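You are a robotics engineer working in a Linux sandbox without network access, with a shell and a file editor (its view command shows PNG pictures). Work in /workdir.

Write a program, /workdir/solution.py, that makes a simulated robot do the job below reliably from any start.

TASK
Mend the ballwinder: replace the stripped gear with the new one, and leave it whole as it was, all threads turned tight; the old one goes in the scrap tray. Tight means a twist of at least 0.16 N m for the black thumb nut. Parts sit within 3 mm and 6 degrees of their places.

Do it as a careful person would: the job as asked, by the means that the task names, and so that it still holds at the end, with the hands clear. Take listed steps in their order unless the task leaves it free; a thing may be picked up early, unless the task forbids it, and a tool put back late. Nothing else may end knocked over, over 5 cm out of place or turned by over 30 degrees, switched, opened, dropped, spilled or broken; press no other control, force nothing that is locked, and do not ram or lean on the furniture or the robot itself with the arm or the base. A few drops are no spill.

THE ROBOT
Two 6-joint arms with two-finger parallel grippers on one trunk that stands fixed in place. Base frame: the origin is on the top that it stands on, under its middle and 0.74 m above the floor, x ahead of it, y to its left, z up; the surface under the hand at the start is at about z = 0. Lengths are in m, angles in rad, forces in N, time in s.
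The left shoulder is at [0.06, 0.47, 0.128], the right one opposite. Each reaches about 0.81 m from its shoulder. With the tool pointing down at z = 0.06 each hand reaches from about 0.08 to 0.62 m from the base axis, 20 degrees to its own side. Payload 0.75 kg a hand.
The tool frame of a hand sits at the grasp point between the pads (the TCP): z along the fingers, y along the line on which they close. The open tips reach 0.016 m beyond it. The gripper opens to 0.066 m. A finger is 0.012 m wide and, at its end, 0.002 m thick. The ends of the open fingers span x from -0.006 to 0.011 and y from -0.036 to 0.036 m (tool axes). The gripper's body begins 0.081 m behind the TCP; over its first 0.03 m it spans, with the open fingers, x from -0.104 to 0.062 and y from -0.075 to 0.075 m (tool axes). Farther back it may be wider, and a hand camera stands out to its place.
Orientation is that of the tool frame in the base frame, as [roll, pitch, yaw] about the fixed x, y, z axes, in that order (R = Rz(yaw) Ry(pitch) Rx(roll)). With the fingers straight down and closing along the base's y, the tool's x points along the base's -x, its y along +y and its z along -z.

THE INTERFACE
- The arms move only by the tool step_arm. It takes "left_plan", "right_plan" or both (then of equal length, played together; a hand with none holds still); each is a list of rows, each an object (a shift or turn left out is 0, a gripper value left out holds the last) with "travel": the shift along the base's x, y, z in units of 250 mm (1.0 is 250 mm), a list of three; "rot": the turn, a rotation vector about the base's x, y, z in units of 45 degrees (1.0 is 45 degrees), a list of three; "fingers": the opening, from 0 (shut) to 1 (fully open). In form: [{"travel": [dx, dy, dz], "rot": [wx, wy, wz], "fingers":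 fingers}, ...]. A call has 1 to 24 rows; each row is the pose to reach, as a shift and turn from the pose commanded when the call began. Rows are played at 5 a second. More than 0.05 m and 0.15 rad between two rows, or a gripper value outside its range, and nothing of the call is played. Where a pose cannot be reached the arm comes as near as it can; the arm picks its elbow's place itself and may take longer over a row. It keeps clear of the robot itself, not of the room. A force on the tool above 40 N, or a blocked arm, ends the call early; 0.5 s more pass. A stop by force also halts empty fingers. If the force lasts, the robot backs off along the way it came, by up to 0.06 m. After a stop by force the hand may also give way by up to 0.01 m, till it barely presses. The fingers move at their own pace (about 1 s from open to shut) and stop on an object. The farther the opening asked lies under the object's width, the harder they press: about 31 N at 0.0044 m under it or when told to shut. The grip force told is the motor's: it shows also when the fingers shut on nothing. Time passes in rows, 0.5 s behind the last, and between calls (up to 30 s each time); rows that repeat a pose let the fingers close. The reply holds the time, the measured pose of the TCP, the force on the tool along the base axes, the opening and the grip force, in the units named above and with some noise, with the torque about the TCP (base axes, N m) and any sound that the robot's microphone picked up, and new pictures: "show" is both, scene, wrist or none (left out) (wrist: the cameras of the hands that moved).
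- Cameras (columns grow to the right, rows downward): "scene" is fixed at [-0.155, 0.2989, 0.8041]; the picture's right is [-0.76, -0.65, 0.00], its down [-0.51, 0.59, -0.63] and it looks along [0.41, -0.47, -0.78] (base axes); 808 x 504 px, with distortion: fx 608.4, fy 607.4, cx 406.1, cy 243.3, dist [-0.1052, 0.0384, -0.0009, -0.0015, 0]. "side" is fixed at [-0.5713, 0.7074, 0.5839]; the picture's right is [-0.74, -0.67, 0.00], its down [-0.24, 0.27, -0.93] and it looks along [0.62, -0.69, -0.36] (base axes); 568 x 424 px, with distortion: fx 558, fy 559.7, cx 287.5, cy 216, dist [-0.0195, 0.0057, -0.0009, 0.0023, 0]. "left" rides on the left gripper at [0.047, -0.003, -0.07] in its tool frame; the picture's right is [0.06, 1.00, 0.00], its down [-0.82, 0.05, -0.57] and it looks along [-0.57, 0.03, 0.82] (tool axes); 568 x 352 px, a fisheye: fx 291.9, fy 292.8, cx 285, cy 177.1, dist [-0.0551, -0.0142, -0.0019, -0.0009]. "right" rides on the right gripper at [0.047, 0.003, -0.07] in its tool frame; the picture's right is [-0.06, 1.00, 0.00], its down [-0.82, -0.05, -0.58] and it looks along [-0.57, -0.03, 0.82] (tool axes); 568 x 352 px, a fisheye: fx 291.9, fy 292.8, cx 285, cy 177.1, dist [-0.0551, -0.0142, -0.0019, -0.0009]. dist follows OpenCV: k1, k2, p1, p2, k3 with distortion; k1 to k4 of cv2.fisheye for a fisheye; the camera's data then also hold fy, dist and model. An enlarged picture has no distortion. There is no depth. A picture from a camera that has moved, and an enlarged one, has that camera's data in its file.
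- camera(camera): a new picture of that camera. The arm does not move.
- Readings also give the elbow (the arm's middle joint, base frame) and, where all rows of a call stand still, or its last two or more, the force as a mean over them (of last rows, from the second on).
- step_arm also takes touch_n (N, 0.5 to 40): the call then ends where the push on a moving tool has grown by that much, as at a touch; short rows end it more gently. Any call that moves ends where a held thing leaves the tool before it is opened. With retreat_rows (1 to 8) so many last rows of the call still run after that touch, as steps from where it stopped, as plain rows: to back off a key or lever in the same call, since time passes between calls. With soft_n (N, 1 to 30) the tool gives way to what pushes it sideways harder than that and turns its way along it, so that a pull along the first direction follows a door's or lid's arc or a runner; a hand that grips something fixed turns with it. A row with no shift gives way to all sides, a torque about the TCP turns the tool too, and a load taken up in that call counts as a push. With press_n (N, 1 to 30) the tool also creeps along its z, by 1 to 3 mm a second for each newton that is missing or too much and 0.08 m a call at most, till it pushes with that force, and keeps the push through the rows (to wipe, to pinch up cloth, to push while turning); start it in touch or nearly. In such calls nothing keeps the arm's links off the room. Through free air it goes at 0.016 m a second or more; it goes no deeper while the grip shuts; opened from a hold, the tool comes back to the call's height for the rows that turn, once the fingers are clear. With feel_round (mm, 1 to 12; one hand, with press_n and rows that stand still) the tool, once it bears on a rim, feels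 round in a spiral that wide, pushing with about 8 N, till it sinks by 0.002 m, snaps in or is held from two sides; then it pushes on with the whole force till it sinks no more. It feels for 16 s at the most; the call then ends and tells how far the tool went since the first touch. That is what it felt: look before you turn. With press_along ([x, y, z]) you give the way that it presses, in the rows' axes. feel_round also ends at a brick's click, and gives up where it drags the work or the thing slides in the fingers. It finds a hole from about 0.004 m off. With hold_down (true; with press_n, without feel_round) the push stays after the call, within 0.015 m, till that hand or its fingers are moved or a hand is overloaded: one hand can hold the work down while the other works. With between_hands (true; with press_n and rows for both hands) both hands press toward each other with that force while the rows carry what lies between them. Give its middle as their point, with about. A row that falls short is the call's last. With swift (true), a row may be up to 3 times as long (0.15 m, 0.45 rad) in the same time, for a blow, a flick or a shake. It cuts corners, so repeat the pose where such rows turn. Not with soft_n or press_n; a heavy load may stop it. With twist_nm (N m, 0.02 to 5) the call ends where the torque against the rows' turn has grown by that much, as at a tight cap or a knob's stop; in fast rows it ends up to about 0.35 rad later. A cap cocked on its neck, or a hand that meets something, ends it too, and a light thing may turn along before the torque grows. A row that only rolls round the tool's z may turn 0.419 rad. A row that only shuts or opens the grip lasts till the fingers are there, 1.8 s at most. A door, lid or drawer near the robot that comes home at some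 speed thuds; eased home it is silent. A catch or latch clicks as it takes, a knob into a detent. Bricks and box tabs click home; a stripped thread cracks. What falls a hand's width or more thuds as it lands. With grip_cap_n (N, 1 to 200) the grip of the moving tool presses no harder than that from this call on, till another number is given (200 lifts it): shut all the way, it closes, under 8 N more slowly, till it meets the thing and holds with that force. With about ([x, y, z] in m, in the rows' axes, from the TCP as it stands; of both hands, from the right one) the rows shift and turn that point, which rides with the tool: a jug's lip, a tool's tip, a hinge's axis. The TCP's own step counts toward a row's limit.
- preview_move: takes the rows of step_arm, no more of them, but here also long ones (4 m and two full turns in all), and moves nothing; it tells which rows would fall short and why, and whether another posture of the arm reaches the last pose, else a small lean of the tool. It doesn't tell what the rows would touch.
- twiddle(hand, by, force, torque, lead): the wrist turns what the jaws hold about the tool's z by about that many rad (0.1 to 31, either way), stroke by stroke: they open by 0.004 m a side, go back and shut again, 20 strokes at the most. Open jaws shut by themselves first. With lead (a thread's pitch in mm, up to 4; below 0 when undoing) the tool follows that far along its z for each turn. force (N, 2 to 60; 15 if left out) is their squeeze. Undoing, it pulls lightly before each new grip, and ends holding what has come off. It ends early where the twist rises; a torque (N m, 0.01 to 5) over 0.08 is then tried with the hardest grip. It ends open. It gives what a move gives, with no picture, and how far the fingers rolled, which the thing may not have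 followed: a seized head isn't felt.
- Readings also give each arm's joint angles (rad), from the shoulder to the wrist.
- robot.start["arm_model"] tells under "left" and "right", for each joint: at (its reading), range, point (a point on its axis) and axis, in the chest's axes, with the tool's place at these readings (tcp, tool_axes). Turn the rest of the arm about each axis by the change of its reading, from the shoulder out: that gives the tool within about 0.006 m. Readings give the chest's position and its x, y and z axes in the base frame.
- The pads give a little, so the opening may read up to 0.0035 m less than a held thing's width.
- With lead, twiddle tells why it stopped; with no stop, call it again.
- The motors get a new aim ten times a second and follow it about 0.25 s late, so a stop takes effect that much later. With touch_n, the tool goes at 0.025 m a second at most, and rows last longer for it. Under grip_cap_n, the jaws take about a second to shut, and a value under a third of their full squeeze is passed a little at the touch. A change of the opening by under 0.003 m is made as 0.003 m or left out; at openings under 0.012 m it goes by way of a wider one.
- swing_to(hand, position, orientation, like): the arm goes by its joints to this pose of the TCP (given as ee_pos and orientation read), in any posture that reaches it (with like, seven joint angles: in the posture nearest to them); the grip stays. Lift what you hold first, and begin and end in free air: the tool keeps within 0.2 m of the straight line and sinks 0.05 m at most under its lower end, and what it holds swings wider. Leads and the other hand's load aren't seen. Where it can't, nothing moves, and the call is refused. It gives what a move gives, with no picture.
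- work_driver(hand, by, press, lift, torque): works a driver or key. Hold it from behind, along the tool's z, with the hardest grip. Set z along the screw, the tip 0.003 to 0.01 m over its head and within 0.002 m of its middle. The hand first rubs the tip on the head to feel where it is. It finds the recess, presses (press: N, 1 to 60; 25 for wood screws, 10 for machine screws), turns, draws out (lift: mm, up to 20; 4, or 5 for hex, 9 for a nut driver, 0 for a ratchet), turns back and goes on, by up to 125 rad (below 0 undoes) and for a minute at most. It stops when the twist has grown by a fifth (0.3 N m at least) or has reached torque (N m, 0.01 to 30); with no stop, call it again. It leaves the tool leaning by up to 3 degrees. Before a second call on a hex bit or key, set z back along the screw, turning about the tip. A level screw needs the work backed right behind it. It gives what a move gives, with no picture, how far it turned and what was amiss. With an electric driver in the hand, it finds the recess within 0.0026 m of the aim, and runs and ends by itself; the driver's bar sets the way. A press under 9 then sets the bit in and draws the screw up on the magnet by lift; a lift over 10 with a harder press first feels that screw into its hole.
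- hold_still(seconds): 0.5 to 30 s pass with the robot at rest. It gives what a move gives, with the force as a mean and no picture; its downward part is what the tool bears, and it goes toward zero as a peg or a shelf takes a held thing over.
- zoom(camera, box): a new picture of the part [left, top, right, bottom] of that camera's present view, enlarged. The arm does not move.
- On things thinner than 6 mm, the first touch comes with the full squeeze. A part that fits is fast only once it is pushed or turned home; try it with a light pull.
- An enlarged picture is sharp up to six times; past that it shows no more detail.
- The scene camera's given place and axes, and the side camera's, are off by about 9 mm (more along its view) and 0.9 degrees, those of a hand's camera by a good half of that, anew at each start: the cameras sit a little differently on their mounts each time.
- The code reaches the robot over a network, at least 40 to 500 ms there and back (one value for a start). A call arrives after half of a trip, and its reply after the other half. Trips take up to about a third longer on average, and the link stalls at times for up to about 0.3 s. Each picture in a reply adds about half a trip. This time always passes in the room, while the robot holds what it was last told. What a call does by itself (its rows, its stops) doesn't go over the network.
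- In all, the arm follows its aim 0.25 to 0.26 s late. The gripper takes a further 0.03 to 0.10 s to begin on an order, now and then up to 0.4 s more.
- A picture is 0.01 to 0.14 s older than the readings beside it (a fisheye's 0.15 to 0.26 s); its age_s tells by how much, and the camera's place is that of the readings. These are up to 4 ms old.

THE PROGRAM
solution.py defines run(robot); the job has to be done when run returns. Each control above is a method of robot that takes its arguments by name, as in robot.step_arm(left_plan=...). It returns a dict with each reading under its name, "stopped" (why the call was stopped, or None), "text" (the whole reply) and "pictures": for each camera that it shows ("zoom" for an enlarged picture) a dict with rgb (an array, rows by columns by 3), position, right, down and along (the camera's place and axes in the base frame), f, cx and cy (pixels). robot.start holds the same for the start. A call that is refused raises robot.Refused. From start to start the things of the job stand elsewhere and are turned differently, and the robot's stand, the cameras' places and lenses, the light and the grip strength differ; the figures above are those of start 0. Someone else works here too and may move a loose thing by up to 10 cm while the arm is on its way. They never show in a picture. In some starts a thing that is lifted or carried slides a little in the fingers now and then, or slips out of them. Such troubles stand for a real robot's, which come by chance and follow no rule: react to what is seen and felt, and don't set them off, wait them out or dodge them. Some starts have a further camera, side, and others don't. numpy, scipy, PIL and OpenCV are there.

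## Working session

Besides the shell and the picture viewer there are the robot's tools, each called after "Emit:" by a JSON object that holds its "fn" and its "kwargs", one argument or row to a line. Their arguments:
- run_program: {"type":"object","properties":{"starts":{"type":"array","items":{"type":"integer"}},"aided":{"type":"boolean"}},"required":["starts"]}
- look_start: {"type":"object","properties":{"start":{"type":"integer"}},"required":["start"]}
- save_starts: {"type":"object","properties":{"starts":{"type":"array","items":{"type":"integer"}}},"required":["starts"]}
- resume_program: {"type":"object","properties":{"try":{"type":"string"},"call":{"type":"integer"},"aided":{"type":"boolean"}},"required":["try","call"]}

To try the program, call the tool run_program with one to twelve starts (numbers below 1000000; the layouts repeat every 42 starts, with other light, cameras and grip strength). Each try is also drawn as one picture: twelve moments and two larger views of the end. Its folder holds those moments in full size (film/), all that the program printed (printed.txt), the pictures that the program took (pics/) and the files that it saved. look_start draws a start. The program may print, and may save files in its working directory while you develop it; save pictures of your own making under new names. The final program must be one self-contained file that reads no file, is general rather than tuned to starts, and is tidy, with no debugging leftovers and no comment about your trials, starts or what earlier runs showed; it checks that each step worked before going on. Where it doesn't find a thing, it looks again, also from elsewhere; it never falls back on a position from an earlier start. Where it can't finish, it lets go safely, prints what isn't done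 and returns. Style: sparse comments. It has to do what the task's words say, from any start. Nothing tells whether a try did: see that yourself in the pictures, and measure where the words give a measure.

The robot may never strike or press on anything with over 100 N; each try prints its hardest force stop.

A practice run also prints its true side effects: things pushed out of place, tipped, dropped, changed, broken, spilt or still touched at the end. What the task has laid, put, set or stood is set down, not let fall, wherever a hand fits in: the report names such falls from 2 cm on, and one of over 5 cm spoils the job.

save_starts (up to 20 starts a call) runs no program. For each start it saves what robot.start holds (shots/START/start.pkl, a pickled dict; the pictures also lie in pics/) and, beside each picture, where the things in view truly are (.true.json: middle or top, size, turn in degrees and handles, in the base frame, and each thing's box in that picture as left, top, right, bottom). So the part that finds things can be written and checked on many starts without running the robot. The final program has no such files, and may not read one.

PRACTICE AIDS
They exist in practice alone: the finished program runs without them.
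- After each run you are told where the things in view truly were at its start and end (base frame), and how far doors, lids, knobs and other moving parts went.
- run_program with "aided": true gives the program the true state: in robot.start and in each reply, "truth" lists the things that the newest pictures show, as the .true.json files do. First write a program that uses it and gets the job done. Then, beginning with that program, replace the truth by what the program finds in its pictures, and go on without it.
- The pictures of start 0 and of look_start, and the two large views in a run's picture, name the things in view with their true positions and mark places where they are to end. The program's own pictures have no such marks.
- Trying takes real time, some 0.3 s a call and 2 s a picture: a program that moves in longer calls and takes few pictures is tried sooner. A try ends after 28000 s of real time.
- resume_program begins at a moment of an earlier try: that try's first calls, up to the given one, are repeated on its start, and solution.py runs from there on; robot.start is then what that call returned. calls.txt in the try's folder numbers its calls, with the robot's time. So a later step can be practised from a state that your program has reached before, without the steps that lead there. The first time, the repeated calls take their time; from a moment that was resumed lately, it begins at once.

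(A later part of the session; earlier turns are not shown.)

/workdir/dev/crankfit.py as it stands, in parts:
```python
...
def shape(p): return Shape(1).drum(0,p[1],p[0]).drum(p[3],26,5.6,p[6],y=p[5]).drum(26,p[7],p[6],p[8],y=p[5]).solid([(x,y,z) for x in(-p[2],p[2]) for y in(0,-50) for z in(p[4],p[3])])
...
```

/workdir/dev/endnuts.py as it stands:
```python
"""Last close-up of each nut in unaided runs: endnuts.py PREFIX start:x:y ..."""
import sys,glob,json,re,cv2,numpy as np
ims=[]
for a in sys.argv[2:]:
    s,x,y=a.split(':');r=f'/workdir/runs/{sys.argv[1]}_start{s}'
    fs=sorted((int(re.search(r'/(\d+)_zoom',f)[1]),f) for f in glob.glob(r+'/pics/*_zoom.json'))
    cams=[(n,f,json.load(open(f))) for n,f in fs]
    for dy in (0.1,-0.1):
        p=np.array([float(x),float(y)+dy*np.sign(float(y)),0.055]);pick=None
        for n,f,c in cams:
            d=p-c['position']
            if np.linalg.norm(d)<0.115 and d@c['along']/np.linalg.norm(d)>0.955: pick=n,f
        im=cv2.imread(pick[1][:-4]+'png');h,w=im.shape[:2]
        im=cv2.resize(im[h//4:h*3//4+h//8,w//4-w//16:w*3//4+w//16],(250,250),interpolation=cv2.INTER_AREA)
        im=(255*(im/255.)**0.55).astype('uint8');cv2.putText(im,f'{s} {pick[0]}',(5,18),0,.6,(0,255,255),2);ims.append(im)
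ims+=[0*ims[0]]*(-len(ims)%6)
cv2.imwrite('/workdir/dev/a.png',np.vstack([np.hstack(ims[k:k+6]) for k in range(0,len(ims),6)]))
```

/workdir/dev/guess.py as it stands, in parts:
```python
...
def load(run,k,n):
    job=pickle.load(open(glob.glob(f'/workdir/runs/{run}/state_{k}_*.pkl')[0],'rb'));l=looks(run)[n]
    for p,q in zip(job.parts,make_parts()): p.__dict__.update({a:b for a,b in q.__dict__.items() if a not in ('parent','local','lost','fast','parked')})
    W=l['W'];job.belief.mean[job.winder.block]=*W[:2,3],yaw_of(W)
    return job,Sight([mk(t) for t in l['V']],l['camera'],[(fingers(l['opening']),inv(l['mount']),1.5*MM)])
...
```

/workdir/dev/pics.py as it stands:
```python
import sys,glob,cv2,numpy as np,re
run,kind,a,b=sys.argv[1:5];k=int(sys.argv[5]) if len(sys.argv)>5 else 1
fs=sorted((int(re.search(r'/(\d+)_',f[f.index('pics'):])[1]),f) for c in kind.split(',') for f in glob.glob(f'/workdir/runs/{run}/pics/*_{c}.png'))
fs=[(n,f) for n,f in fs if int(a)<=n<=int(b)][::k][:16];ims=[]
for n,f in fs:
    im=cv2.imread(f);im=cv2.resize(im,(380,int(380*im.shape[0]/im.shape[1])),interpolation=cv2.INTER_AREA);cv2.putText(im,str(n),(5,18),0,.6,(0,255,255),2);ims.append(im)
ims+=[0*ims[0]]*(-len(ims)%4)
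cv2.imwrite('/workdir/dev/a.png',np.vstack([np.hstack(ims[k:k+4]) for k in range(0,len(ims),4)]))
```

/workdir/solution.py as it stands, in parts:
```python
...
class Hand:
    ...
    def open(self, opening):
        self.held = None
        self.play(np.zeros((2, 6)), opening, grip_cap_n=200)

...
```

Emit:
{"fn": "run_program", "kwargs": {
  "starts": [337,340,344,346,350,355,357,358,363,366,370,371]
}}

```text
start 337: the program ran to its end; ended at 1235 s after 1227 calls; force stops 0; side effects: none; picture: runs/064_start337/film.png
truly, at the start (base frame, m): large drive gear middle [0.14, 0.097, 0.035], turned -90.0 degrees; spindle pinion middle [0.14, 0.009, 0.035], turned -90.0 degrees; new gear middle [0.078, -0.241, 0.01], turned -66.0 degrees; bridge plate middle [0.14, 0.05, 0.042], turned -90.0 degrees; black thumb nut middle [0.14, 0.15, 0.052], turned -90.0 degrees; black thumb nut middle [0.14, -0.05, 0.052], turned -90.0 degrees; ballwinder crank middle [0.119, 0.097, 0.073], turned -90.0 degrees; winding cone middle [0.14, 0.009, 0.094], turned -90.0 degrees; stripped gear middle [0.14, 0.041, 0.028], turned -90.0 degrees; scrap tray top [0.221, -0.237, 0.004], turned -95.0 degrees; leaflet middle [0.446, -0.018, 0.133], turned -74.0 degrees; scrap tray middle [0.221, -0.237, 0.013], turned -95.0 degrees; ballwinder base middle [0.14, 0.05, 0.029], turned -90.0 degrees
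truly, at the end (base frame, m): large drive gear middle [0.139, 0.09, 0.035], turned -91.0 degrees; spindle pinion middle [0.136, 0.002, 0.035], turned -77.0 degrees; new gear middle [0.137, 0.035, 0.028], turned -77.0 degrees; bridge plate middle [0.138, 0.043, 0.042], turned -91.0 degrees; black thumb nut middle [0.14, 0.143, 0.052], turned 164.0 degrees; black thumb nut middle [0.135, -0.057, 0.052], turned 98.0 degrees; ballwinder crank middle [0.118, 0.09, 0.073], turned -91.0 degrees; winding cone middle [0.136, 0.002, 0.094], turned 45.0 degrees; stripped gear middle [0.222, -0.236, 0.014], turned 141.0 degrees; scrap tray top [0.221, -0.237, 0.004], turned -95.0 degrees; scrap tray middle [0.221, -0.237, 0.013], turned -95.0 degrees; ballwinder base middle [0.138, 0.043, 0.029], turned -92.0 degrees
The ballwinder is mended and the stripped gear is in the scrap tray.

start 340: the program ran to its end; ended at 1456 s after 1261 calls; force stops 0; side effects: none; picture: runs/064_start340/film.png
truly, at the start (base frame, m): large drive gear middle [0.14, 0.097, 0.035], turned -90.0 degrees; spindle pinion middle [0.14, 0.009, 0.035], turned -90.0 degrees; new gear middle [0.012, -0.23, 0.01], turned -110.0 degrees; bridge plate middle [0.14, 0.05, 0.042], turned -90.0 degrees; black thumb nut middle [0.14, 0.15, 0.052], turned -90.0 degrees; black thumb nut middle [0.14, -0.05, 0.052], turned -90.0 degrees; ballwinder crank middle [0.119, 0.097, 0.073], turned -90.0 degrees; winding cone middle [0.14, 0.009, 0.094], turned -90.0 degrees; stripped gear middle [0.14, 0.041, 0.028], turned -90.0 degrees; scrap tray top [0.187, -0.295, 0.004], turned -92.0 degrees; leaflet middle [0.401, 0.071, 0.133], turned -74.0 degrees; ballwinder base middle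 [0.14, 0.05, 0.029], turned -90.0 degrees; scrap tray middle [0.187, -0.295, 0.013], turned -92.0 degrees
truly, at the end (base frame, m): large drive gear middle [0.139, 0.098, 0.035], turned -90.0 degrees; spindle pinion middle [0.139, 0.01, 0.035], turned -86.0 degrees; new gear middle [0.139, 0.042, 0.028], turned -148.0 degrees; bridge plate middle [0.139, 0.05, 0.042], turned -90.0 degrees; black thumb nut middle [0.139, 0.151, 0.052], turned 143.0 degrees; black thumb nut middle [0.139, -0.049, 0.052], turned 175.0 degrees; ballwinder crank middle [0.118, 0.098, 0.073], turned -90.0 degrees; winding cone middle [0.139, 0.01, 0.094], turned 32.0 degrees; stripped gear middle [0.189, -0.296, 0.014], turned -174.0 degrees; scrap tray top [0.187, -0.295, 0.004], turned -92.0 degrees; scrap tray middle [0.187, -0.295, 0.013], turned -92.0 degrees; leaflet middle [0.401, 0.071, 0.133], turned -74.0 degrees; ballwinder base middle [0.139, 0.051, 0.029], turned -90.0 degrees
The ballwinder is mended and the stripped gear is in the scrap tray.

start 344: the program ran to its end; ended at 1225 s after 1255 calls; force stops 0; side effects: none; picture: runs/064_start344/film.png
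truly, at the start (base frame, m): large drive gear middle [0.11, -0.097, 0.035], turned 90.0 degrees; spindle pinion middle [0.11, -0.009, 0.035], turned 90.0 degrees; new gear middle [0.019, 0.115, 0.01], turned -133.0 degrees; bridge plate middle [0.11, -0.05, 0.042], turned 90.0 degrees; black thumb nut middle [0.11, -0.15, 0.052], turned 90.0 degrees; black thumb nut middle [0.11, 0.05, 0.052], turned 90.0 degrees; ballwinder crank middle [0.131, -0.097, 0.073], turned 90.0 degrees; winding cone middle [0.11, -0.009, 0.094], turned 90.0 degrees; stripped gear middle [0.11, -0.041, 0.028], turned 90.0 degrees; scrap tray top [0.204, 0.273, 0.004], turned -29.0 degrees; scrap tray middle [0.204, 0.273, 0.013], turned -29.0 degrees; ballwinder base middle [0.11, -0.05, 0.029], turned 90.0 degrees
truly, at the end (base frame, m): large drive gear middle [0.11, -0.095, 0.035], turned 90.0 degrees; spindle pinion middle [0.11, -0.007, 0.035], turned 77.0 degrees; new gear middle [0.109, -0.04, 0.028], turned 105.0 degrees; bridge plate middle [0.11, -0.048, 0.042], turned 90.0 degrees; black thumb nut middle [0.11, -0.149, 0.052], turned -102.0 degrees; black thumb nut middle [0.109, 0.051, 0.052], turned -127.0 degrees; ballwinder crank middle [0.131, -0.095, 0.073], turned 90.0 degrees; winding cone middle [0.11, -0.007, 0.094], turned -14.0 degrees; stripped gear middle [0.206, 0.272, 0.014], turned 100.0 degrees; scrap tray top [0.204, 0.273, 0.004], turned -29.0 degrees; scrap tray middle [0.204, 0.273, 0.013], turned -29.0 degrees; ballwinder base middle [0.11, -0.049, 0.029], turned 90.0 degrees
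The ballwinder is mended and the stripped gear is in the scrap tray.

start 346: the program ran to its end; ended at 1433 s after 1240 calls; force stops 0; side effects: none; picture: runs/064_start346/film.png
truly, at the start (base frame, m): large drive gear middle [0.14, 0.097, 0.035], turned -90.0 degrees; spindle pinion middle [0.14, 0.009, 0.035], turned -90.0 degrees; new gear middle [0.055, -0.114, 0.01], turned -113.0 degrees; bridge plate middle [0.14, 0.05, 0.042], turned -90.0 degrees; black thumb nut middle [0.14, 0.15, 0.052], turned -90.0 degrees; black thumb nut middle [0.14, -0.05, 0.052], turned -90.0 degrees; ballwinder crank middle [0.119, 0.097, 0.073], turned -90.0 degrees; winding cone middle [0.14, 0.009, 0.094], turned -90.0 degrees; stripped gear middle [0.14, 0.041, 0.028], turned -90.0 degrees; scrap tray top [0.197, -0.2, 0.004], turned -96.0 degrees; leaflet middle [0.376, 0.111, 0.133], turned -78.0 degrees; scrap tray middle [0.197, -0.2, 0.013], turned -96.0 degrees; ballwinder base middle [0.14, 0.05, 0.029], turned -90.0 degrees
truly, at the end (base frame, m): large drive gear middle [0.139, 0.096, 0.035], turned -90.0 degrees; spindle pinion middle [0.138, 0.008, 0.035], turned -75.0 degrees; new gear middle [0.138, 0.041, 0.028], turned -118.0 degrees; bridge plate middle [0.139, 0.049, 0.042], turned -91.0 degrees; black thumb nut middle [0.139, 0.149, 0.052], turned 148.0 degrees; black thumb nut middle [0.138, -0.051, 0.052], turned -12.0 degrees; ballwinder crank middle [0.119, 0.096, 0.073], turned -91.0 degrees; winding cone middle [0.138, 0.008, 0.094], turned 32.0 degrees; stripped gear middle [0.198, -0.2, 0.014], turned 159.0 degrees; scrap tray top [0.197, -0.2, 0.004], turned -96.0 degrees; scrap tray middle [0.197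, -0.2, 0.013], turned -96.0 degrees; leaflet middle [0.376, 0.111, 0.133], turned -78.0 degrees; ballwinder base middle [0.139, 0.049, 0.029], turned -91.0 degrees
The ballwinder is mended and the stripped gear is in the scrap tray.

start 350: the program ran to its end; ended at 1353 s after 1248 calls; force stops 0; side effects: none; picture: runs/064_start350/film.png
truly, at the start (base frame, m): large drive gear middle [0.14, 0.097, 0.035], turned -90.0 degrees; spindle pinion middle [0.14, 0.009, 0.035], turned -90.0 degrees; new gear middle [0.215, -0.158, 0.01], turned -145.0 degrees; bridge plate middle [0.14, 0.05, 0.042], turned -90.0 degrees; black thumb nut middle [0.14, 0.15, 0.052], turned -90.0 degrees; black thumb nut middle [0.14, -0.05, 0.052], turned -90.0 degrees; ballwinder crank middle [0.119, 0.097, 0.073], turned -90.0 degrees; winding cone middle [0.14, 0.009, 0.094], turned -90.0 degrees; stripped gear middle [0.14, 0.041, 0.028], turned -90.0 degrees; scrap tray top [0.096, -0.268, 0.004], turned 59.0 degrees; leaflet middle [0.415, 0.137, 0.133], turned -96.0 degrees; ballwinder base middle [0.14, 0.05, 0.029], turned -90.0 degrees; scrap tray middle [0.096, -0.268, 0.013], turned 59.0 degrees
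truly, at the end (base frame, m): large drive gear middle [0.139, 0.095, 0.035], turned -90.0 degrees; spindle pinion middle [0.139, 0.007, 0.035], turned -75.0 degrees; new gear middle [0.139, 0.039, 0.028], turned -120.0 degrees; bridge plate middle [0.139, 0.047, 0.042], turned -90.0 degrees; black thumb nut middle [0.14, 0.148, 0.052], turned 152.0 degrees; black thumb nut middle [0.138, -0.052, 0.052], turned 91.0 degrees; ballwinder crank middle [0.119, 0.095, 0.073], turned -91.0 degrees; winding cone middle [0.139, 0.007, 0.094], turned 33.0 degrees; stripped gear middle [0.095, -0.265, 0.014], turned -55.0 degrees; scrap tray top [0.096, -0.268, 0.004], turned 59.0 degrees; scrap tray middle [0.096, -0.268, 0.013], turned 59.0 degrees; leaflet middle [0.415, 0.137, 0.133], turned -96.0 degrees; ballwinder base middle [0.139, 0.048, 0.029], turned -90.0 degrees
Setback: the fingers have left the nut by the cone.
The ballwinder is mended and the stripped gear is in the scrap tray.

start 355: the program ran to its end; ended at 1780 s after 1227 calls; force stops 0; side effects: none; picture: runs/064_start355/film.png
truly, at the start (base frame, m): large drive gear middle [0.14, 0.097, 0.035], turned -90.0 degrees; spindle pinion middle [0.14, 0.009, 0.035], turned -90.0 degrees; new gear middle [0.139, -0.16, 0.01], turned 91.0 degrees; bridge plate middle [0.14, 0.05, 0.042], turned -90.0 degrees; black thumb nut middle [0.14, 0.15, 0.052], turned -90.0 degrees; black thumb nut middle [0.14, -0.05, 0.052], turned -90.0 degrees; ballwinder crank middle [0.119, 0.097, 0.073], turned -90.0 degrees; winding cone middle [0.14, 0.009, 0.094], turned -90.0 degrees; stripped gear middle [0.14, 0.041, 0.028], turned -90.0 degrees; scrap tray top [0.283, -0.296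, 0.004], turned -77.0 degrees; leaflet middle [0.443, 0.148, 0.133], turned -83.0 degrees; ballwinder base middle [0.14, 0.05, 0.029], turned -90.0 degrees; scrap tray middle [0.283, -0.296, 0.013], turned -77.0 degrees
truly, at the end (base frame, m): large drive gear middle [0.138, 0.094, 0.035], turned -91.0 degrees; spindle pinion middle [0.137, 0.006, 0.035], turned -86.0 degrees; new gear middle [0.137, 0.039, 0.028], turned 80.0 degrees; bridge plate middle [0.137, 0.047, 0.042], turned -91.0 degrees; black thumb nut middle [0.139, 0.148, 0.052], turned 100.0 degrees; black thumb nut middle [0.135, -0.052, 0.052], turned 85.0 degrees; ballwinder crank middle [0.118, 0.095, 0.073], turned -91.0 degrees; winding cone middle [0.137, 0.006, 0.094], turned 33.0 degrees; stripped gear middle [0.286, -0.295, 0.014], turned -126.0 degrees; scrap tray top [0.283, -0.296, 0.004], turned -77.0 degrees; scrap tray middle [0.283, -0.296, 0.013], turned -77.0 degrees; leaflet middle [0.443, 0.148, 0.133], turned -83.0 degrees; ballwinder base middle [0.137, 0.048, 0.029], turned -91.0 degrees
The ballwinder is mended and the stripped gear is in the scrap tray.

start 357: the program ran to its end; ended at 1501 s after 1257 calls; force stops 0; side effects: none; picture: runs/064_start357/film.png
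truly, at the start (base frame, m): large drive gear middle [0.11, -0.147, 0.035], turned 90.0 degrees; spindle pinion middle [0.11, -0.059, 0.035], turned 90.0 degrees; new gear middle [0.239, 0.097, 0.01], turned -23.0 degrees; bridge plate middle [0.11, -0.1, 0.042], turned 90.0 degrees; black thumb nut middle [0.11, -0.2, 0.052], turned 90.0 degrees; black thumb nut middle [0.11, 0.0, 0.052], turned 90.0 degrees; ballwinder crank middle [0.131, -0.147, 0.073], turned 90.0 degrees; winding cone middle [0.11, -0.059, 0.094], turned 90.0 degrees; stripped gear middle [0.11, -0.091, 0.028], turned 90.0 degrees; scrap tray top [0.06, 0.256, 0.004], turned 53.0 degrees; ballwinder base middle [0.11, -0.1, 0.029], turned 90.0 degrees; scrap tray middle [0.06, 0.256, 0.013], turned 53.0 degrees
truly, at the end (base frame, m): large drive gear middle [0.11, -0.147, 0.035], turned 89.0 degrees; spindle pinion middle [0.11, -0.059, 0.035], turned 75.0 degrees; new gear middle [0.11, -0.092, 0.028], turned -45.0 degrees; bridge plate middle [0.109, -0.099, 0.042], turned 90.0 degrees; black thumb nut middle [0.11, -0.2, 0.052], turned -113.0 degrees; black thumb nut middle [0.109, 0.0, 0.052], turned -120.0 degrees; ballwinder crank middle [0.13, -0.147, 0.073], turned 90.0 degrees; winding cone middle [0.11, -0.059, 0.094], turned -46.0 degrees; stripped gear middle [0.061, 0.258, 0.014], turned 111.0 degrees; scrap tray top [0.06, 0.256, 0.004], turned 53.0 degrees; scrap tray middle [0.06, 0.256, 0.013], turned 53.0 degrees; ballwinder base middle [0.11, -0.1, 0.029], turned 90.0 degrees
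The ballwinder is mended and the stripped gear is in the scrap tray.

start 358: the program ran to its end; ended at 1747 s after 1350 calls; force stops 0; side effects: none; picture: runs/064_start358/film.png
truly, at the start (base frame, m): large drive gear middle [0.11, -0.147, 0.035], turned 90.0 degrees; spindle pinion middle [0.11, -0.059, 0.035], turned 90.0 degrees; new gear middle [0.162, 0.06, 0.01], turned 35.0 degrees; bridge plate middle [0.11, -0.1, 0.042], turned 90.0 degrees; black thumb nut middle [0.11, -0.2, 0.052], turned 90.0 degrees; black thumb nut middle [0.11, 0.0, 0.052], turned 90.0 degrees; ballwinder crank middle [0.131, -0.147, 0.073], turned 90.0 degrees; winding cone middle [0.11, -0.059, 0.094], turned 90.0 degrees; stripped gear middle [0.11, -0.091, 0.028], turned 90.0 degrees; scrap tray top [0.209, 0.235, 0.004], turned 73.0 degrees; ballwinder base middle [0.11, -0.1, 0.029], turned 90.0 degrees; scrap tray middle [0.209, 0.235, 0.013], turned 73.0 degrees
truly, at the end (base frame, m): large drive gear middle [0.109, -0.148, 0.035], turned 90.0 degrees; spindle pinion middle [0.11, -0.06, 0.035], turned 73.0 degrees; new gear middle [0.109, -0.092, 0.028], turned 45.0 degrees; bridge plate middle [0.109, -0.101, 0.042], turned 89.0 degrees; black thumb nut middle [0.109, -0.201, 0.052], turned -93.0 degrees; black thumb nut middle [0.11, -0.001, 0.052], turned 48.0 degrees; ballwinder crank middle [0.13, -0.148, 0.073], turned 90.0 degrees; winding cone middle [0.11, -0.06, 0.094], turned -46.0 degrees; stripped gear middle [0.209, 0.235, 0.014], turned 126.0 degrees; scrap tray top [0.209, 0.235, 0.004], turned 73.0 degrees; scrap tray middle [0.209, 0.235, 0.013], turned 73.0 degrees; ballwinder base middle [0.109, -0.101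, 0.029], turned 90.0 degrees
Setback: the nut by the cone isn't where it was.
The ballwinder is mended and the stripped gear is in the scrap tray.

start 363: the program ran to its end; ended at 1287 s after 1261 calls; force stops 0; side effects: none; picture: runs/064_start363/film.png
truly, at the start (base frame, m): large drive gear middle [0.14, 0.097, 0.035], turned -90.0 degrees; spindle pinion middle [0.14, 0.009, 0.035], turned -90.0 degrees; new gear middle [0.062, -0.14, 0.01], turned -104.0 degrees; bridge plate middle [0.14, 0.05, 0.042], turned -90.0 degrees; black thumb nut middle [0.14, 0.15, 0.052], turned -90.0 degrees; black thumb nut middle [0.14, -0.05, 0.052], turned -90.0 degrees; ballwinder crank middle [0.119, 0.097, 0.073], turned -90.0 degrees; winding cone middle [0.14, 0.009, 0.094], turned -90.0 degrees; stripped gear middle [0.14, 0.041, 0.028], turned -90.0 degrees; scrap tray top [0.177, -0.177, 0.004], turned -68.0 degrees; leaflet middle [0.411, 0.177, 0.133], turned -77.0 degrees; scrap tray middle [0.177, -0.177, 0.013], turned -68.0 degrees; ballwinder base middle [0.14, 0.05, 0.029], turned -90.0 degrees
truly, at the end (base frame, m): large drive gear middle [0.139, 0.09, 0.035], turned -89.0 degrees; spindle pinion middle [0.137, 0.002, 0.035], turned -76.0 degrees; new gear middle [0.137, 0.035, 0.028], turned 170.0 degrees; bridge plate middle [0.137, 0.043, 0.042], turned -91.0 degrees; black thumb nut middle [0.14, 0.143, 0.052], turned 80.0 degrees; black thumb nut middle [0.135, -0.057, 0.052], turned -95.0 degrees; ballwinder crank middle [0.118, 0.09, 0.073], turned -91.0 degrees; winding cone middle [0.137, 0.002, 0.094], turned 57.0 degrees; stripped gear middle [0.178, -0.176, 0.014], turned -125.0 degrees; scrap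 tray top [0.177, -0.177, 0.004], turned -68.0 degrees; scrap tray middle [0.177, -0.177, 0.013], turned -68.0 degrees; leaflet middle [0.411, 0.177, 0.133], turned -77.0 degrees; ballwinder base middle [0.137, 0.043, 0.029], turned -91.0 degrees
Setback: the cone isn't where it was.
The ballwinder is mended and the stripped gear is in the scrap tray.

start 366: the program ran to its end; ended at 1428 s after 1220 calls; force stops 0; side effects: none; picture: runs/064_start366/film.png
truly, at the start (base frame, m): large drive gear middle [0.14, 0.097, 0.035], turned -90.0 degrees; spindle pinion middle [0.14, 0.009, 0.035], turned -90.0 degrees; new gear middle [0.084, -0.128, 0.01], turned 26.0 degrees; bridge plate middle [0.14, 0.05, 0.042], turned -90.0 degrees; black thumb nut middle [0.14, 0.15, 0.052], turned -90.0 degrees; black thumb nut middle [0.14, -0.05, 0.052], turned -90.0 degrees; ballwinder crank middle [0.119, 0.097, 0.073], turned -90.0 degrees; winding cone middle [0.14, 0.009, 0.094], turned -90.0 degrees; stripped gear middle [0.14, 0.041, 0.028], turned -90.0 degrees; scrap tray top [0.251, -0.207, 0.004], turned 158.0 degrees; scrap tray middle [0.251, -0.207, 0.013], turned 158.0 degrees; leaflet middle [0.361, 0.127, 0.133], turned -81.0 degrees; ballwinder base middle [0.14, 0.05, 0.029], turned -90.0 degrees
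truly, at the end (base frame, m): large drive gear middle [0.138, 0.096, 0.035], turned -89.0 degrees; spindle pinion middle [0.138, 0.008, 0.035], turned -75.0 degrees; new gear middle [0.138, 0.041, 0.028], turned 57.0 degrees; bridge plate middle [0.139, 0.049, 0.042], turned -90.0 degrees; black thumb nut middle [0.138, 0.149, 0.052], turned 23.0 degrees; black thumb nut middle [0.138, -0.051, 0.052], turned 53.0 degrees; ballwinder crank middle [0.118, 0.096, 0.073], turned -90.0 degrees; winding cone middle [0.138, 0.008, 0.094], turned 20.0 degrees; stripped gear middle [0.252, -0.205, 0.014], turned -99.0 degrees; scrap tray top [0.251, -0.207, 0.004], turned 158.0 degrees; scrap tray middle [0.251, -0.207, 0.013], turned 158.0 degrees; leaflet middle [0.361, 0.127, 0.133], turned -81.0 degrees; ballwinder base middle [0.138, 0.049, 0.029], turned -90.0 degrees
The ballwinder is mended and the stripped gear is in the scrap tray.

start 370: the program ran to its end; ended at 1403 s after 1409 calls; force stops 0; side effects: none; picture: runs/064_start370/film.png
truly, at the start (base frame, m): large drive gear middle [0.11, -0.147, 0.035], turned 90.0 degrees; spindle pinion middle [0.11, -0.059, 0.035], turned 90.0 degrees; new gear middle [0.239, -0.025, 0.01], turned 119.0 degrees; bridge plate middle [0.11, -0.1, 0.042], turned 90.0 degrees; black thumb nut middle [0.11, -0.2, 0.052], turned 90.0 degrees; black thumb nut middle [0.11, 0.0, 0.052], turned 90.0 degrees; ballwinder crank middle [0.131, -0.147, 0.073], turned 90.0 degrees; winding cone middle [0.11, -0.059, 0.094], turned 90.0 degrees; stripped gear middle [0.11, -0.091, 0.028], turned 90.0 degrees; scrap tray top [0.026, 0.152, 0.004], turned -23.0 degrees
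truly, at the end (base frame, m): large drive gear middle [0.109, -0.143, 0.035], turned 91.0 degrees; spindle pinion middle [0.108, -0.055, 0.035], turned 74.0 degrees; new gear middle [0.108, -0.087, 0.028], turned 133.0 degrees; bridge plate middle [0.108, -0.095, 0.042], turned 91.0 degrees; black thumb nut middle [0.109, -0.196, 0.052], turned -135.0 degrees; black thumb nut middle [0.108, 0.004, 0.052], turned -16.0 degrees; ballwinder crank middle [0.129, -0.143, 0.073], turned 91.0 degrees; winding cone middle [0.108, -0.055, 0.094], turned -43.0 degrees; stripped gear middle [0.027, 0.147, 0.014], turned 55.0 degrees; scrap tray top [0.026, 0.152, 0.004], turned -23.0 degrees; scrap tray middle [0.026, 0.152, 0.013], turned -23.0 degrees; ballwinder base middle [0.109, -0.096, 0.029], turned 90.0 degrees
The ballwinder is mended and the stripped gear is in the scrap tray.

start 371: the program ran to its end; ended at 1398 s after 1281 calls; force stops 0; side effects: none; picture: runs/064_start371/film.png
truly, at the start (base frame, m): large drive gear middle [0.11, -0.147, 0.035], turned 90.0 degrees; spindle pinion middle [0.11, -0.059, 0.035], turned 90.0 degrees; new gear middle [0.249, -0.006, 0.01], turned 31.0 degrees; bridge plate middle [0.11, -0.1, 0.042], turned 90.0 degrees; black thumb nut middle [0.11, -0.2, 0.052], turned 90.0 degrees; black thumb nut middle [0.11, 0.0, 0.052], turned 90.0 degrees; ballwinder crank middle [0.131, -0.147, 0.073], turned 90.0 degrees; winding cone middle [0.11, -0.059, 0.094], turned 90.0 degrees; stripped gear middle [0.11, -0.091, 0.028], turned 90.0 degrees; scrap tray top [0.047, 0.232, 0.004], turned -147.0 degrees
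truly, at the end (base frame, m): large drive gear middle [0.108, -0.139, 0.035], turned 93.0 degrees; spindle pinion middle [0.106, -0.051, 0.035], turned 77.0 degrees; new gear middle [0.107, -0.083, 0.028], turned 32.0 degrees; bridge plate middle [0.107, -0.092, 0.042], turned 92.0 degrees; black thumb nut middle [0.109, -0.192, 0.052], turned 129.0 degrees; black thumb nut middle [0.104, 0.008, 0.052], turned 156.0 degrees; ballwinder crank middle [0.129, -0.138, 0.073], turned 93.0 degrees; winding cone middle [0.106, -0.051, 0.094], turned -44.0 degrees; stripped gear middle [0.047, 0.231, 0.014], turned 81.0 degrees; scrap tray top [0.047, 0.232, 0.004], turned -147.0 degrees; scrap tray middle [0.047, 0.232, 0.013], turned -147.0 degrees; ballwinder base middle [0.107, -0.092, 0.029], turned 92.0 degrees
The ballwinder is mended and the stripped gear is in the scrap tray.
```

```bash
cd /workdir && cmp solution.py dev/built_064.py && cmp solution.py runs/064_start371/solution.py && echo same && python3 dev/endnuts.py 064 337:.138:.043 340:.139:.05 344:.11:-.048 346:.139:.049 350:.139:.047 355:.137:.047 357:.109:-.099 358:.109:-.101 363:.137:.043 366:.139:.049 370:.108:-.095 371:.107:-.092 && python3 - <<'EOF'
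import glob,cv2,re,json,numpy as np
ims=[]
for r in sorted(glob.glob('/workdir/runs/064*')):
    n,f=max((int(re.search(r'/(\d+)_scene',f)[1]),f) for f in glob.glob(r+'/pics/*_scene.png'))
    c=json.load(open(r+'/pics/000_scene.json'));im=cv2.imread(f)
    im=cv2.resize(im,(500,int(500*im.shape[0]/im.shape[1])),interpolation=cv2.INTER_AREA)[:310];im=np.pad(im,((0,310-len(im)),(0,0),(0,0)))
    cv2.putText(im,f'{r[-3:]} {n}',(5,18),0,.6,(0,255,255),2);ims.append(im)
cv2.imwrite('/workdir/dev/b.png',np.vstack([np.hstack(ims[k:k+3]) for k in range(0,12,3)]))
EOF
```

```text
same
```

View /workdir/dev/a.png

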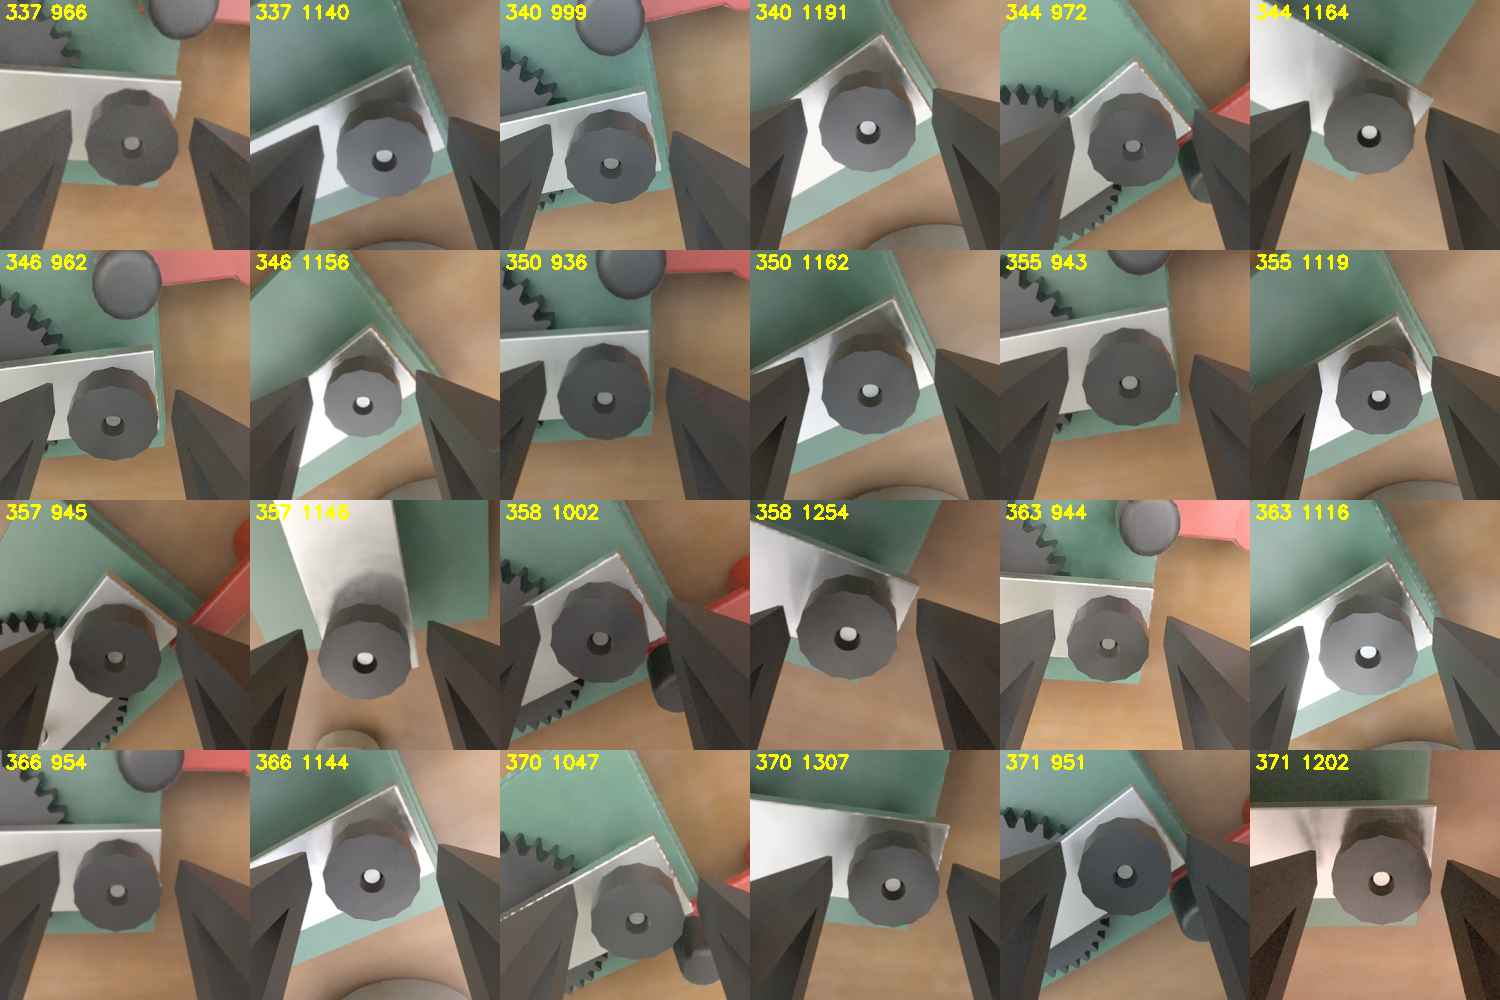

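View /workdir/dev/b.png

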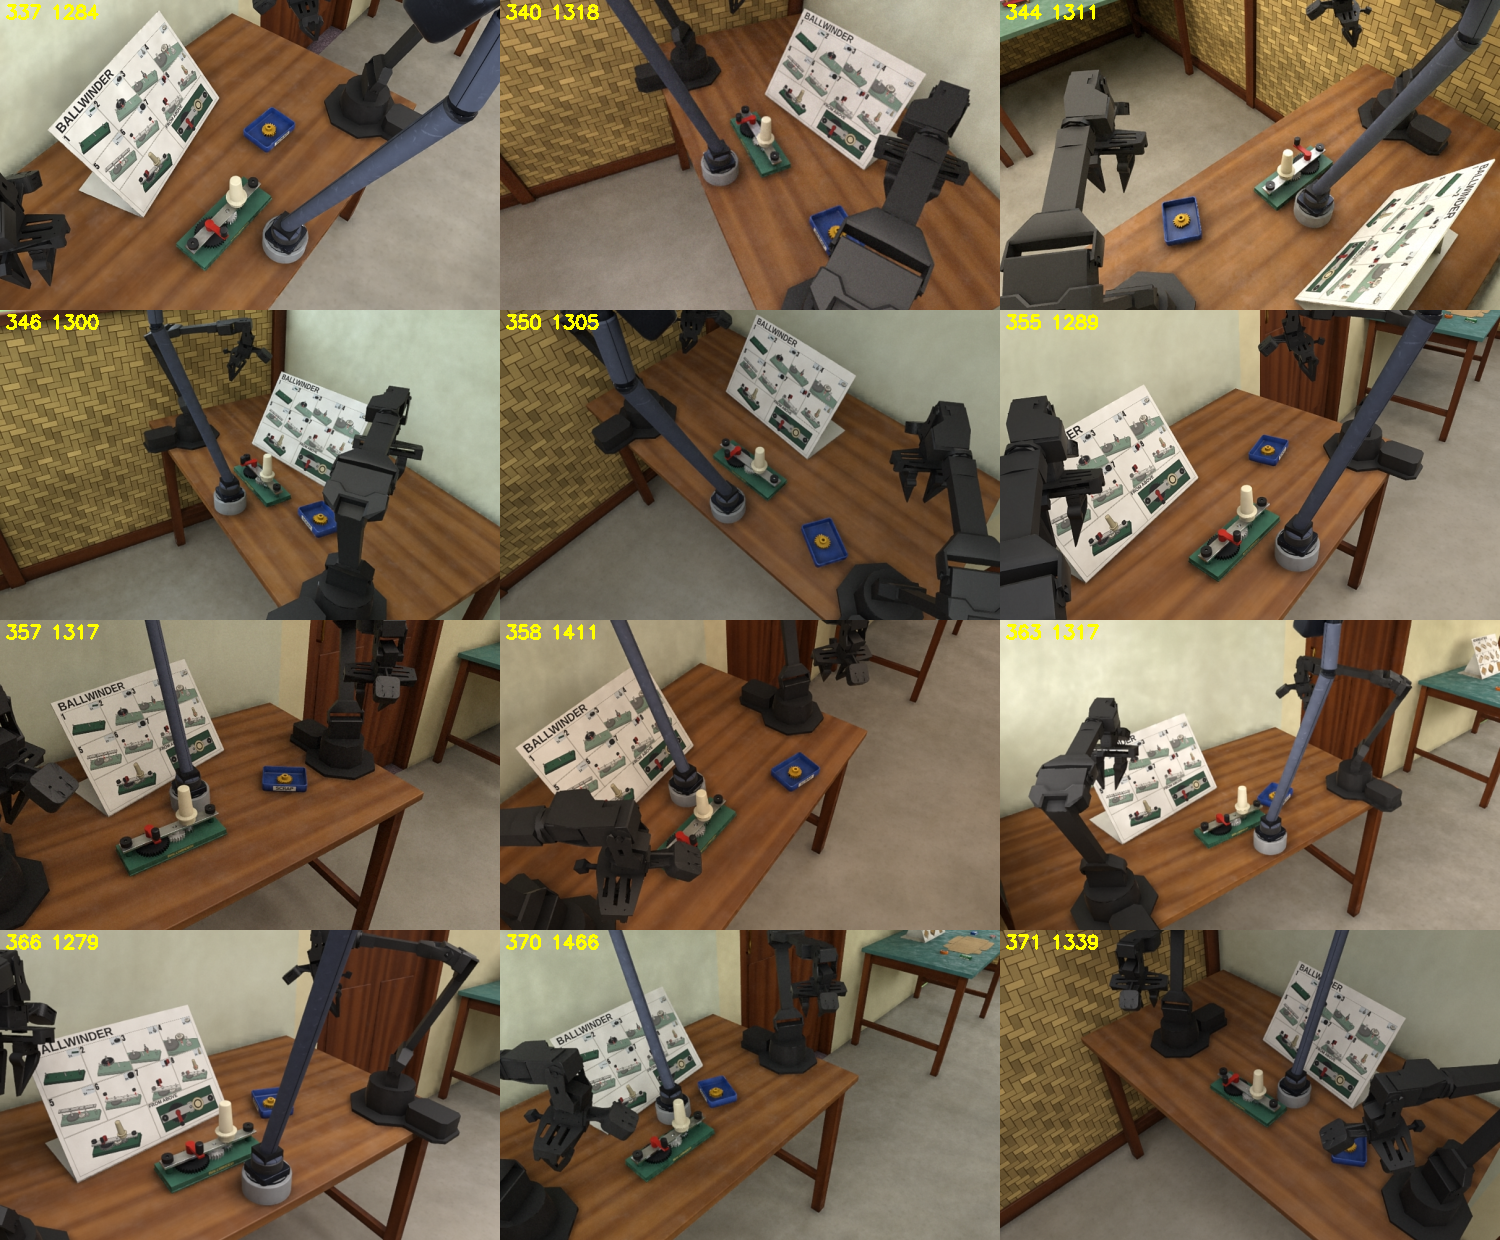

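```bash
cd /workdir && for s in 350 358 363; do echo $s $(ls runs/064_start$s/pics | grep -E "_scene.png" | sed 's/_.*//' | sort -n | tr '\n' ' '); done
python3 dev/pics.py 064_start358 right,left 1003 1045 1; cp dev/a.png /tmp/1.png
python3 dev/pics.py 064_start363 right,left 1170 1260 1; cp dev/a.png /tmp/2.png
python3 -c "
import cv2,numpy as np
cv2.imwrite('/workdir/dev/b.png',np.vstack([cv2.imread('/tmp/1.png'),cv2.imread('/tmp/2.png')]))"
```

```text
350 000 010 011 038 111 282 359 513 567 624 682 743 938 1112 1164 1231 1305
358 000 010 011 039 107 395 473 610 661 714 786 842 1004 1019 1256 1344 1411
363 000 010 011 038 112 298 374 527 575 628 698 768 946 1118 1200 1212 1317
```

View /workdir/dev/b.png

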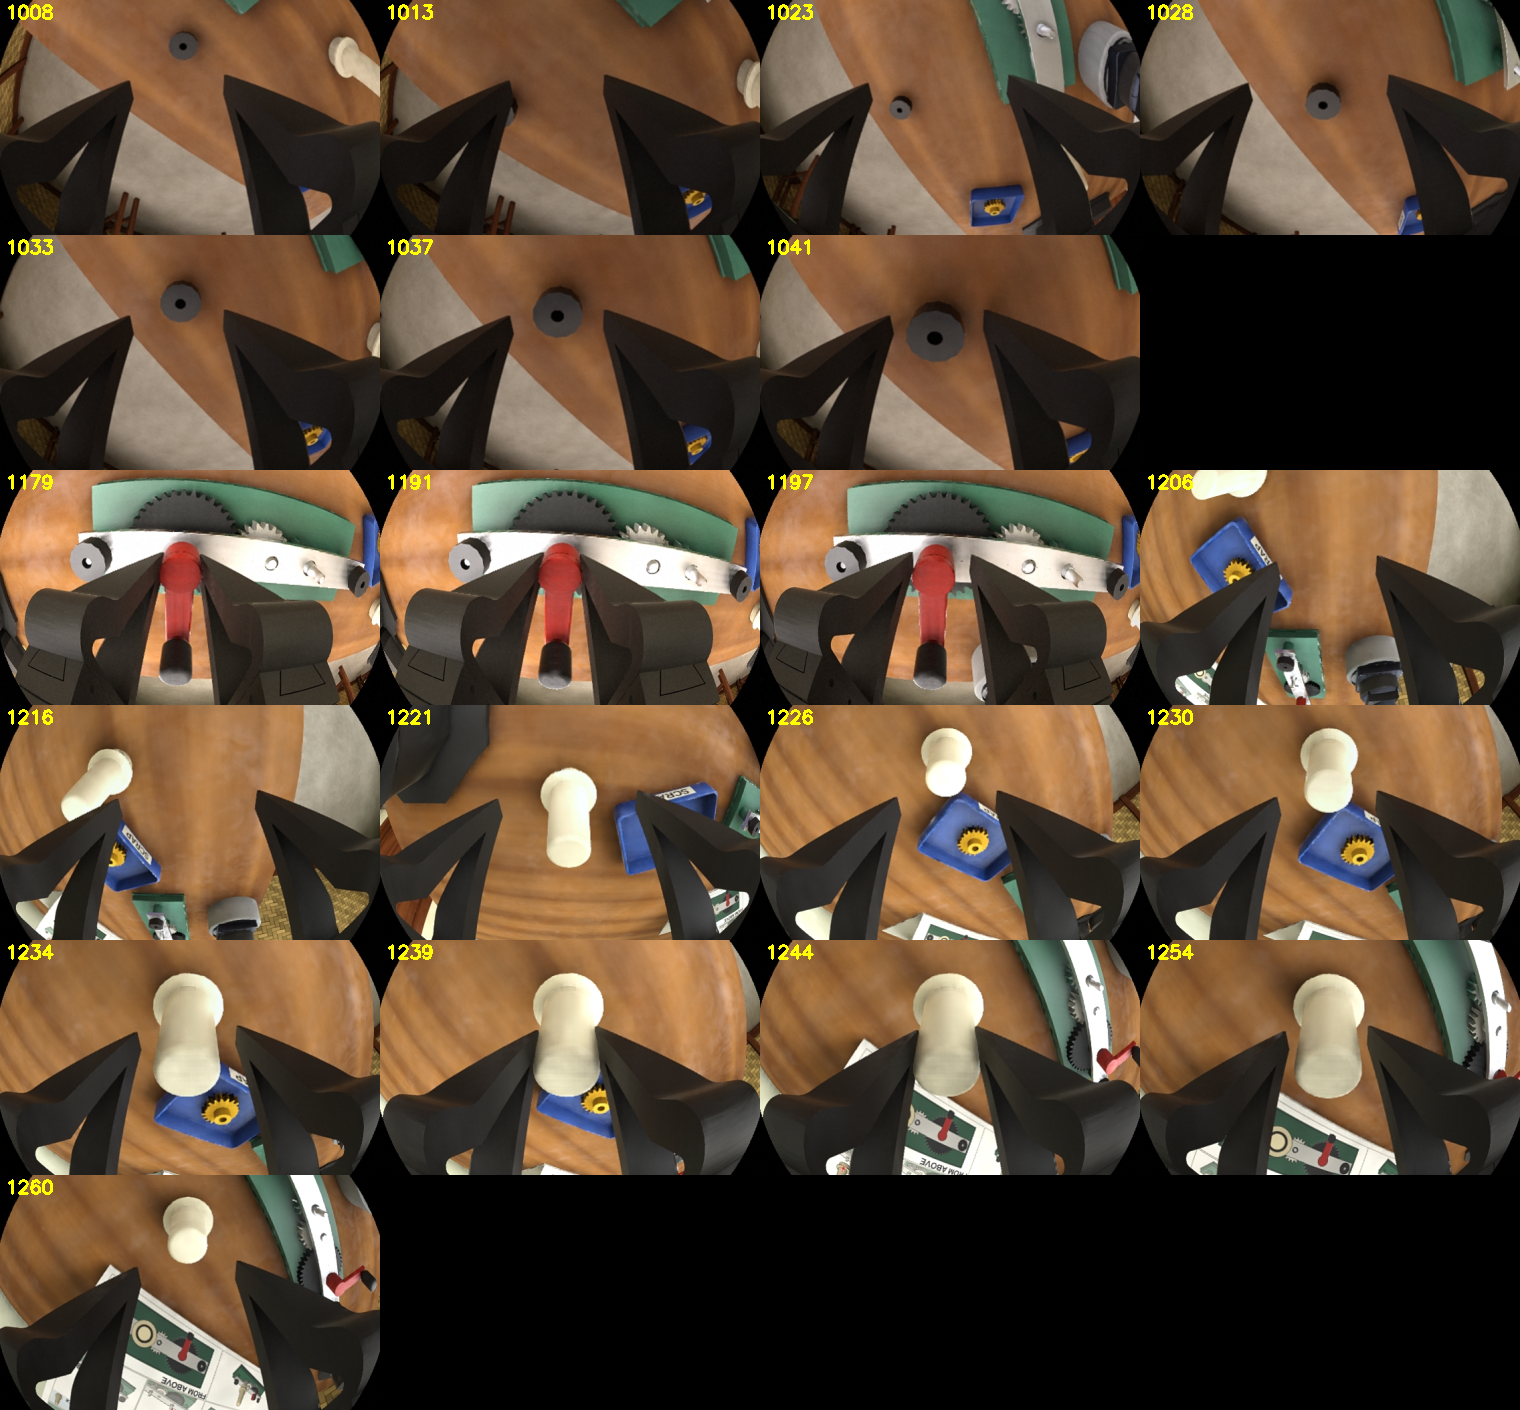

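```bash
cd /workdir && python3 dev/pics.py 064_start350 right,left 1075 1163 1; python3 -m py_compile solution.py && cmp solution.py runs/064_start350/solution.py && wc -l solution.py
```

```text
1897 solution.py
```

View /workdir/dev/a.png

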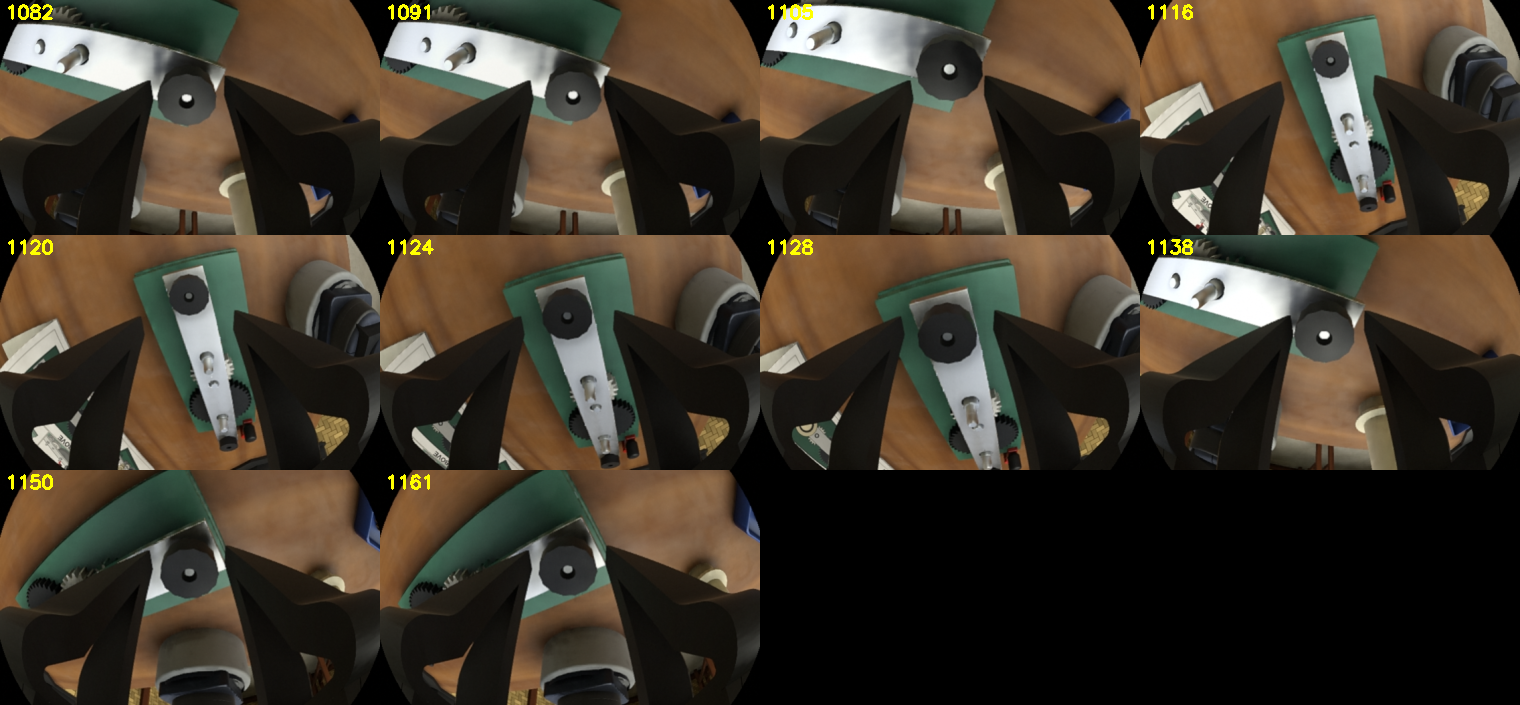

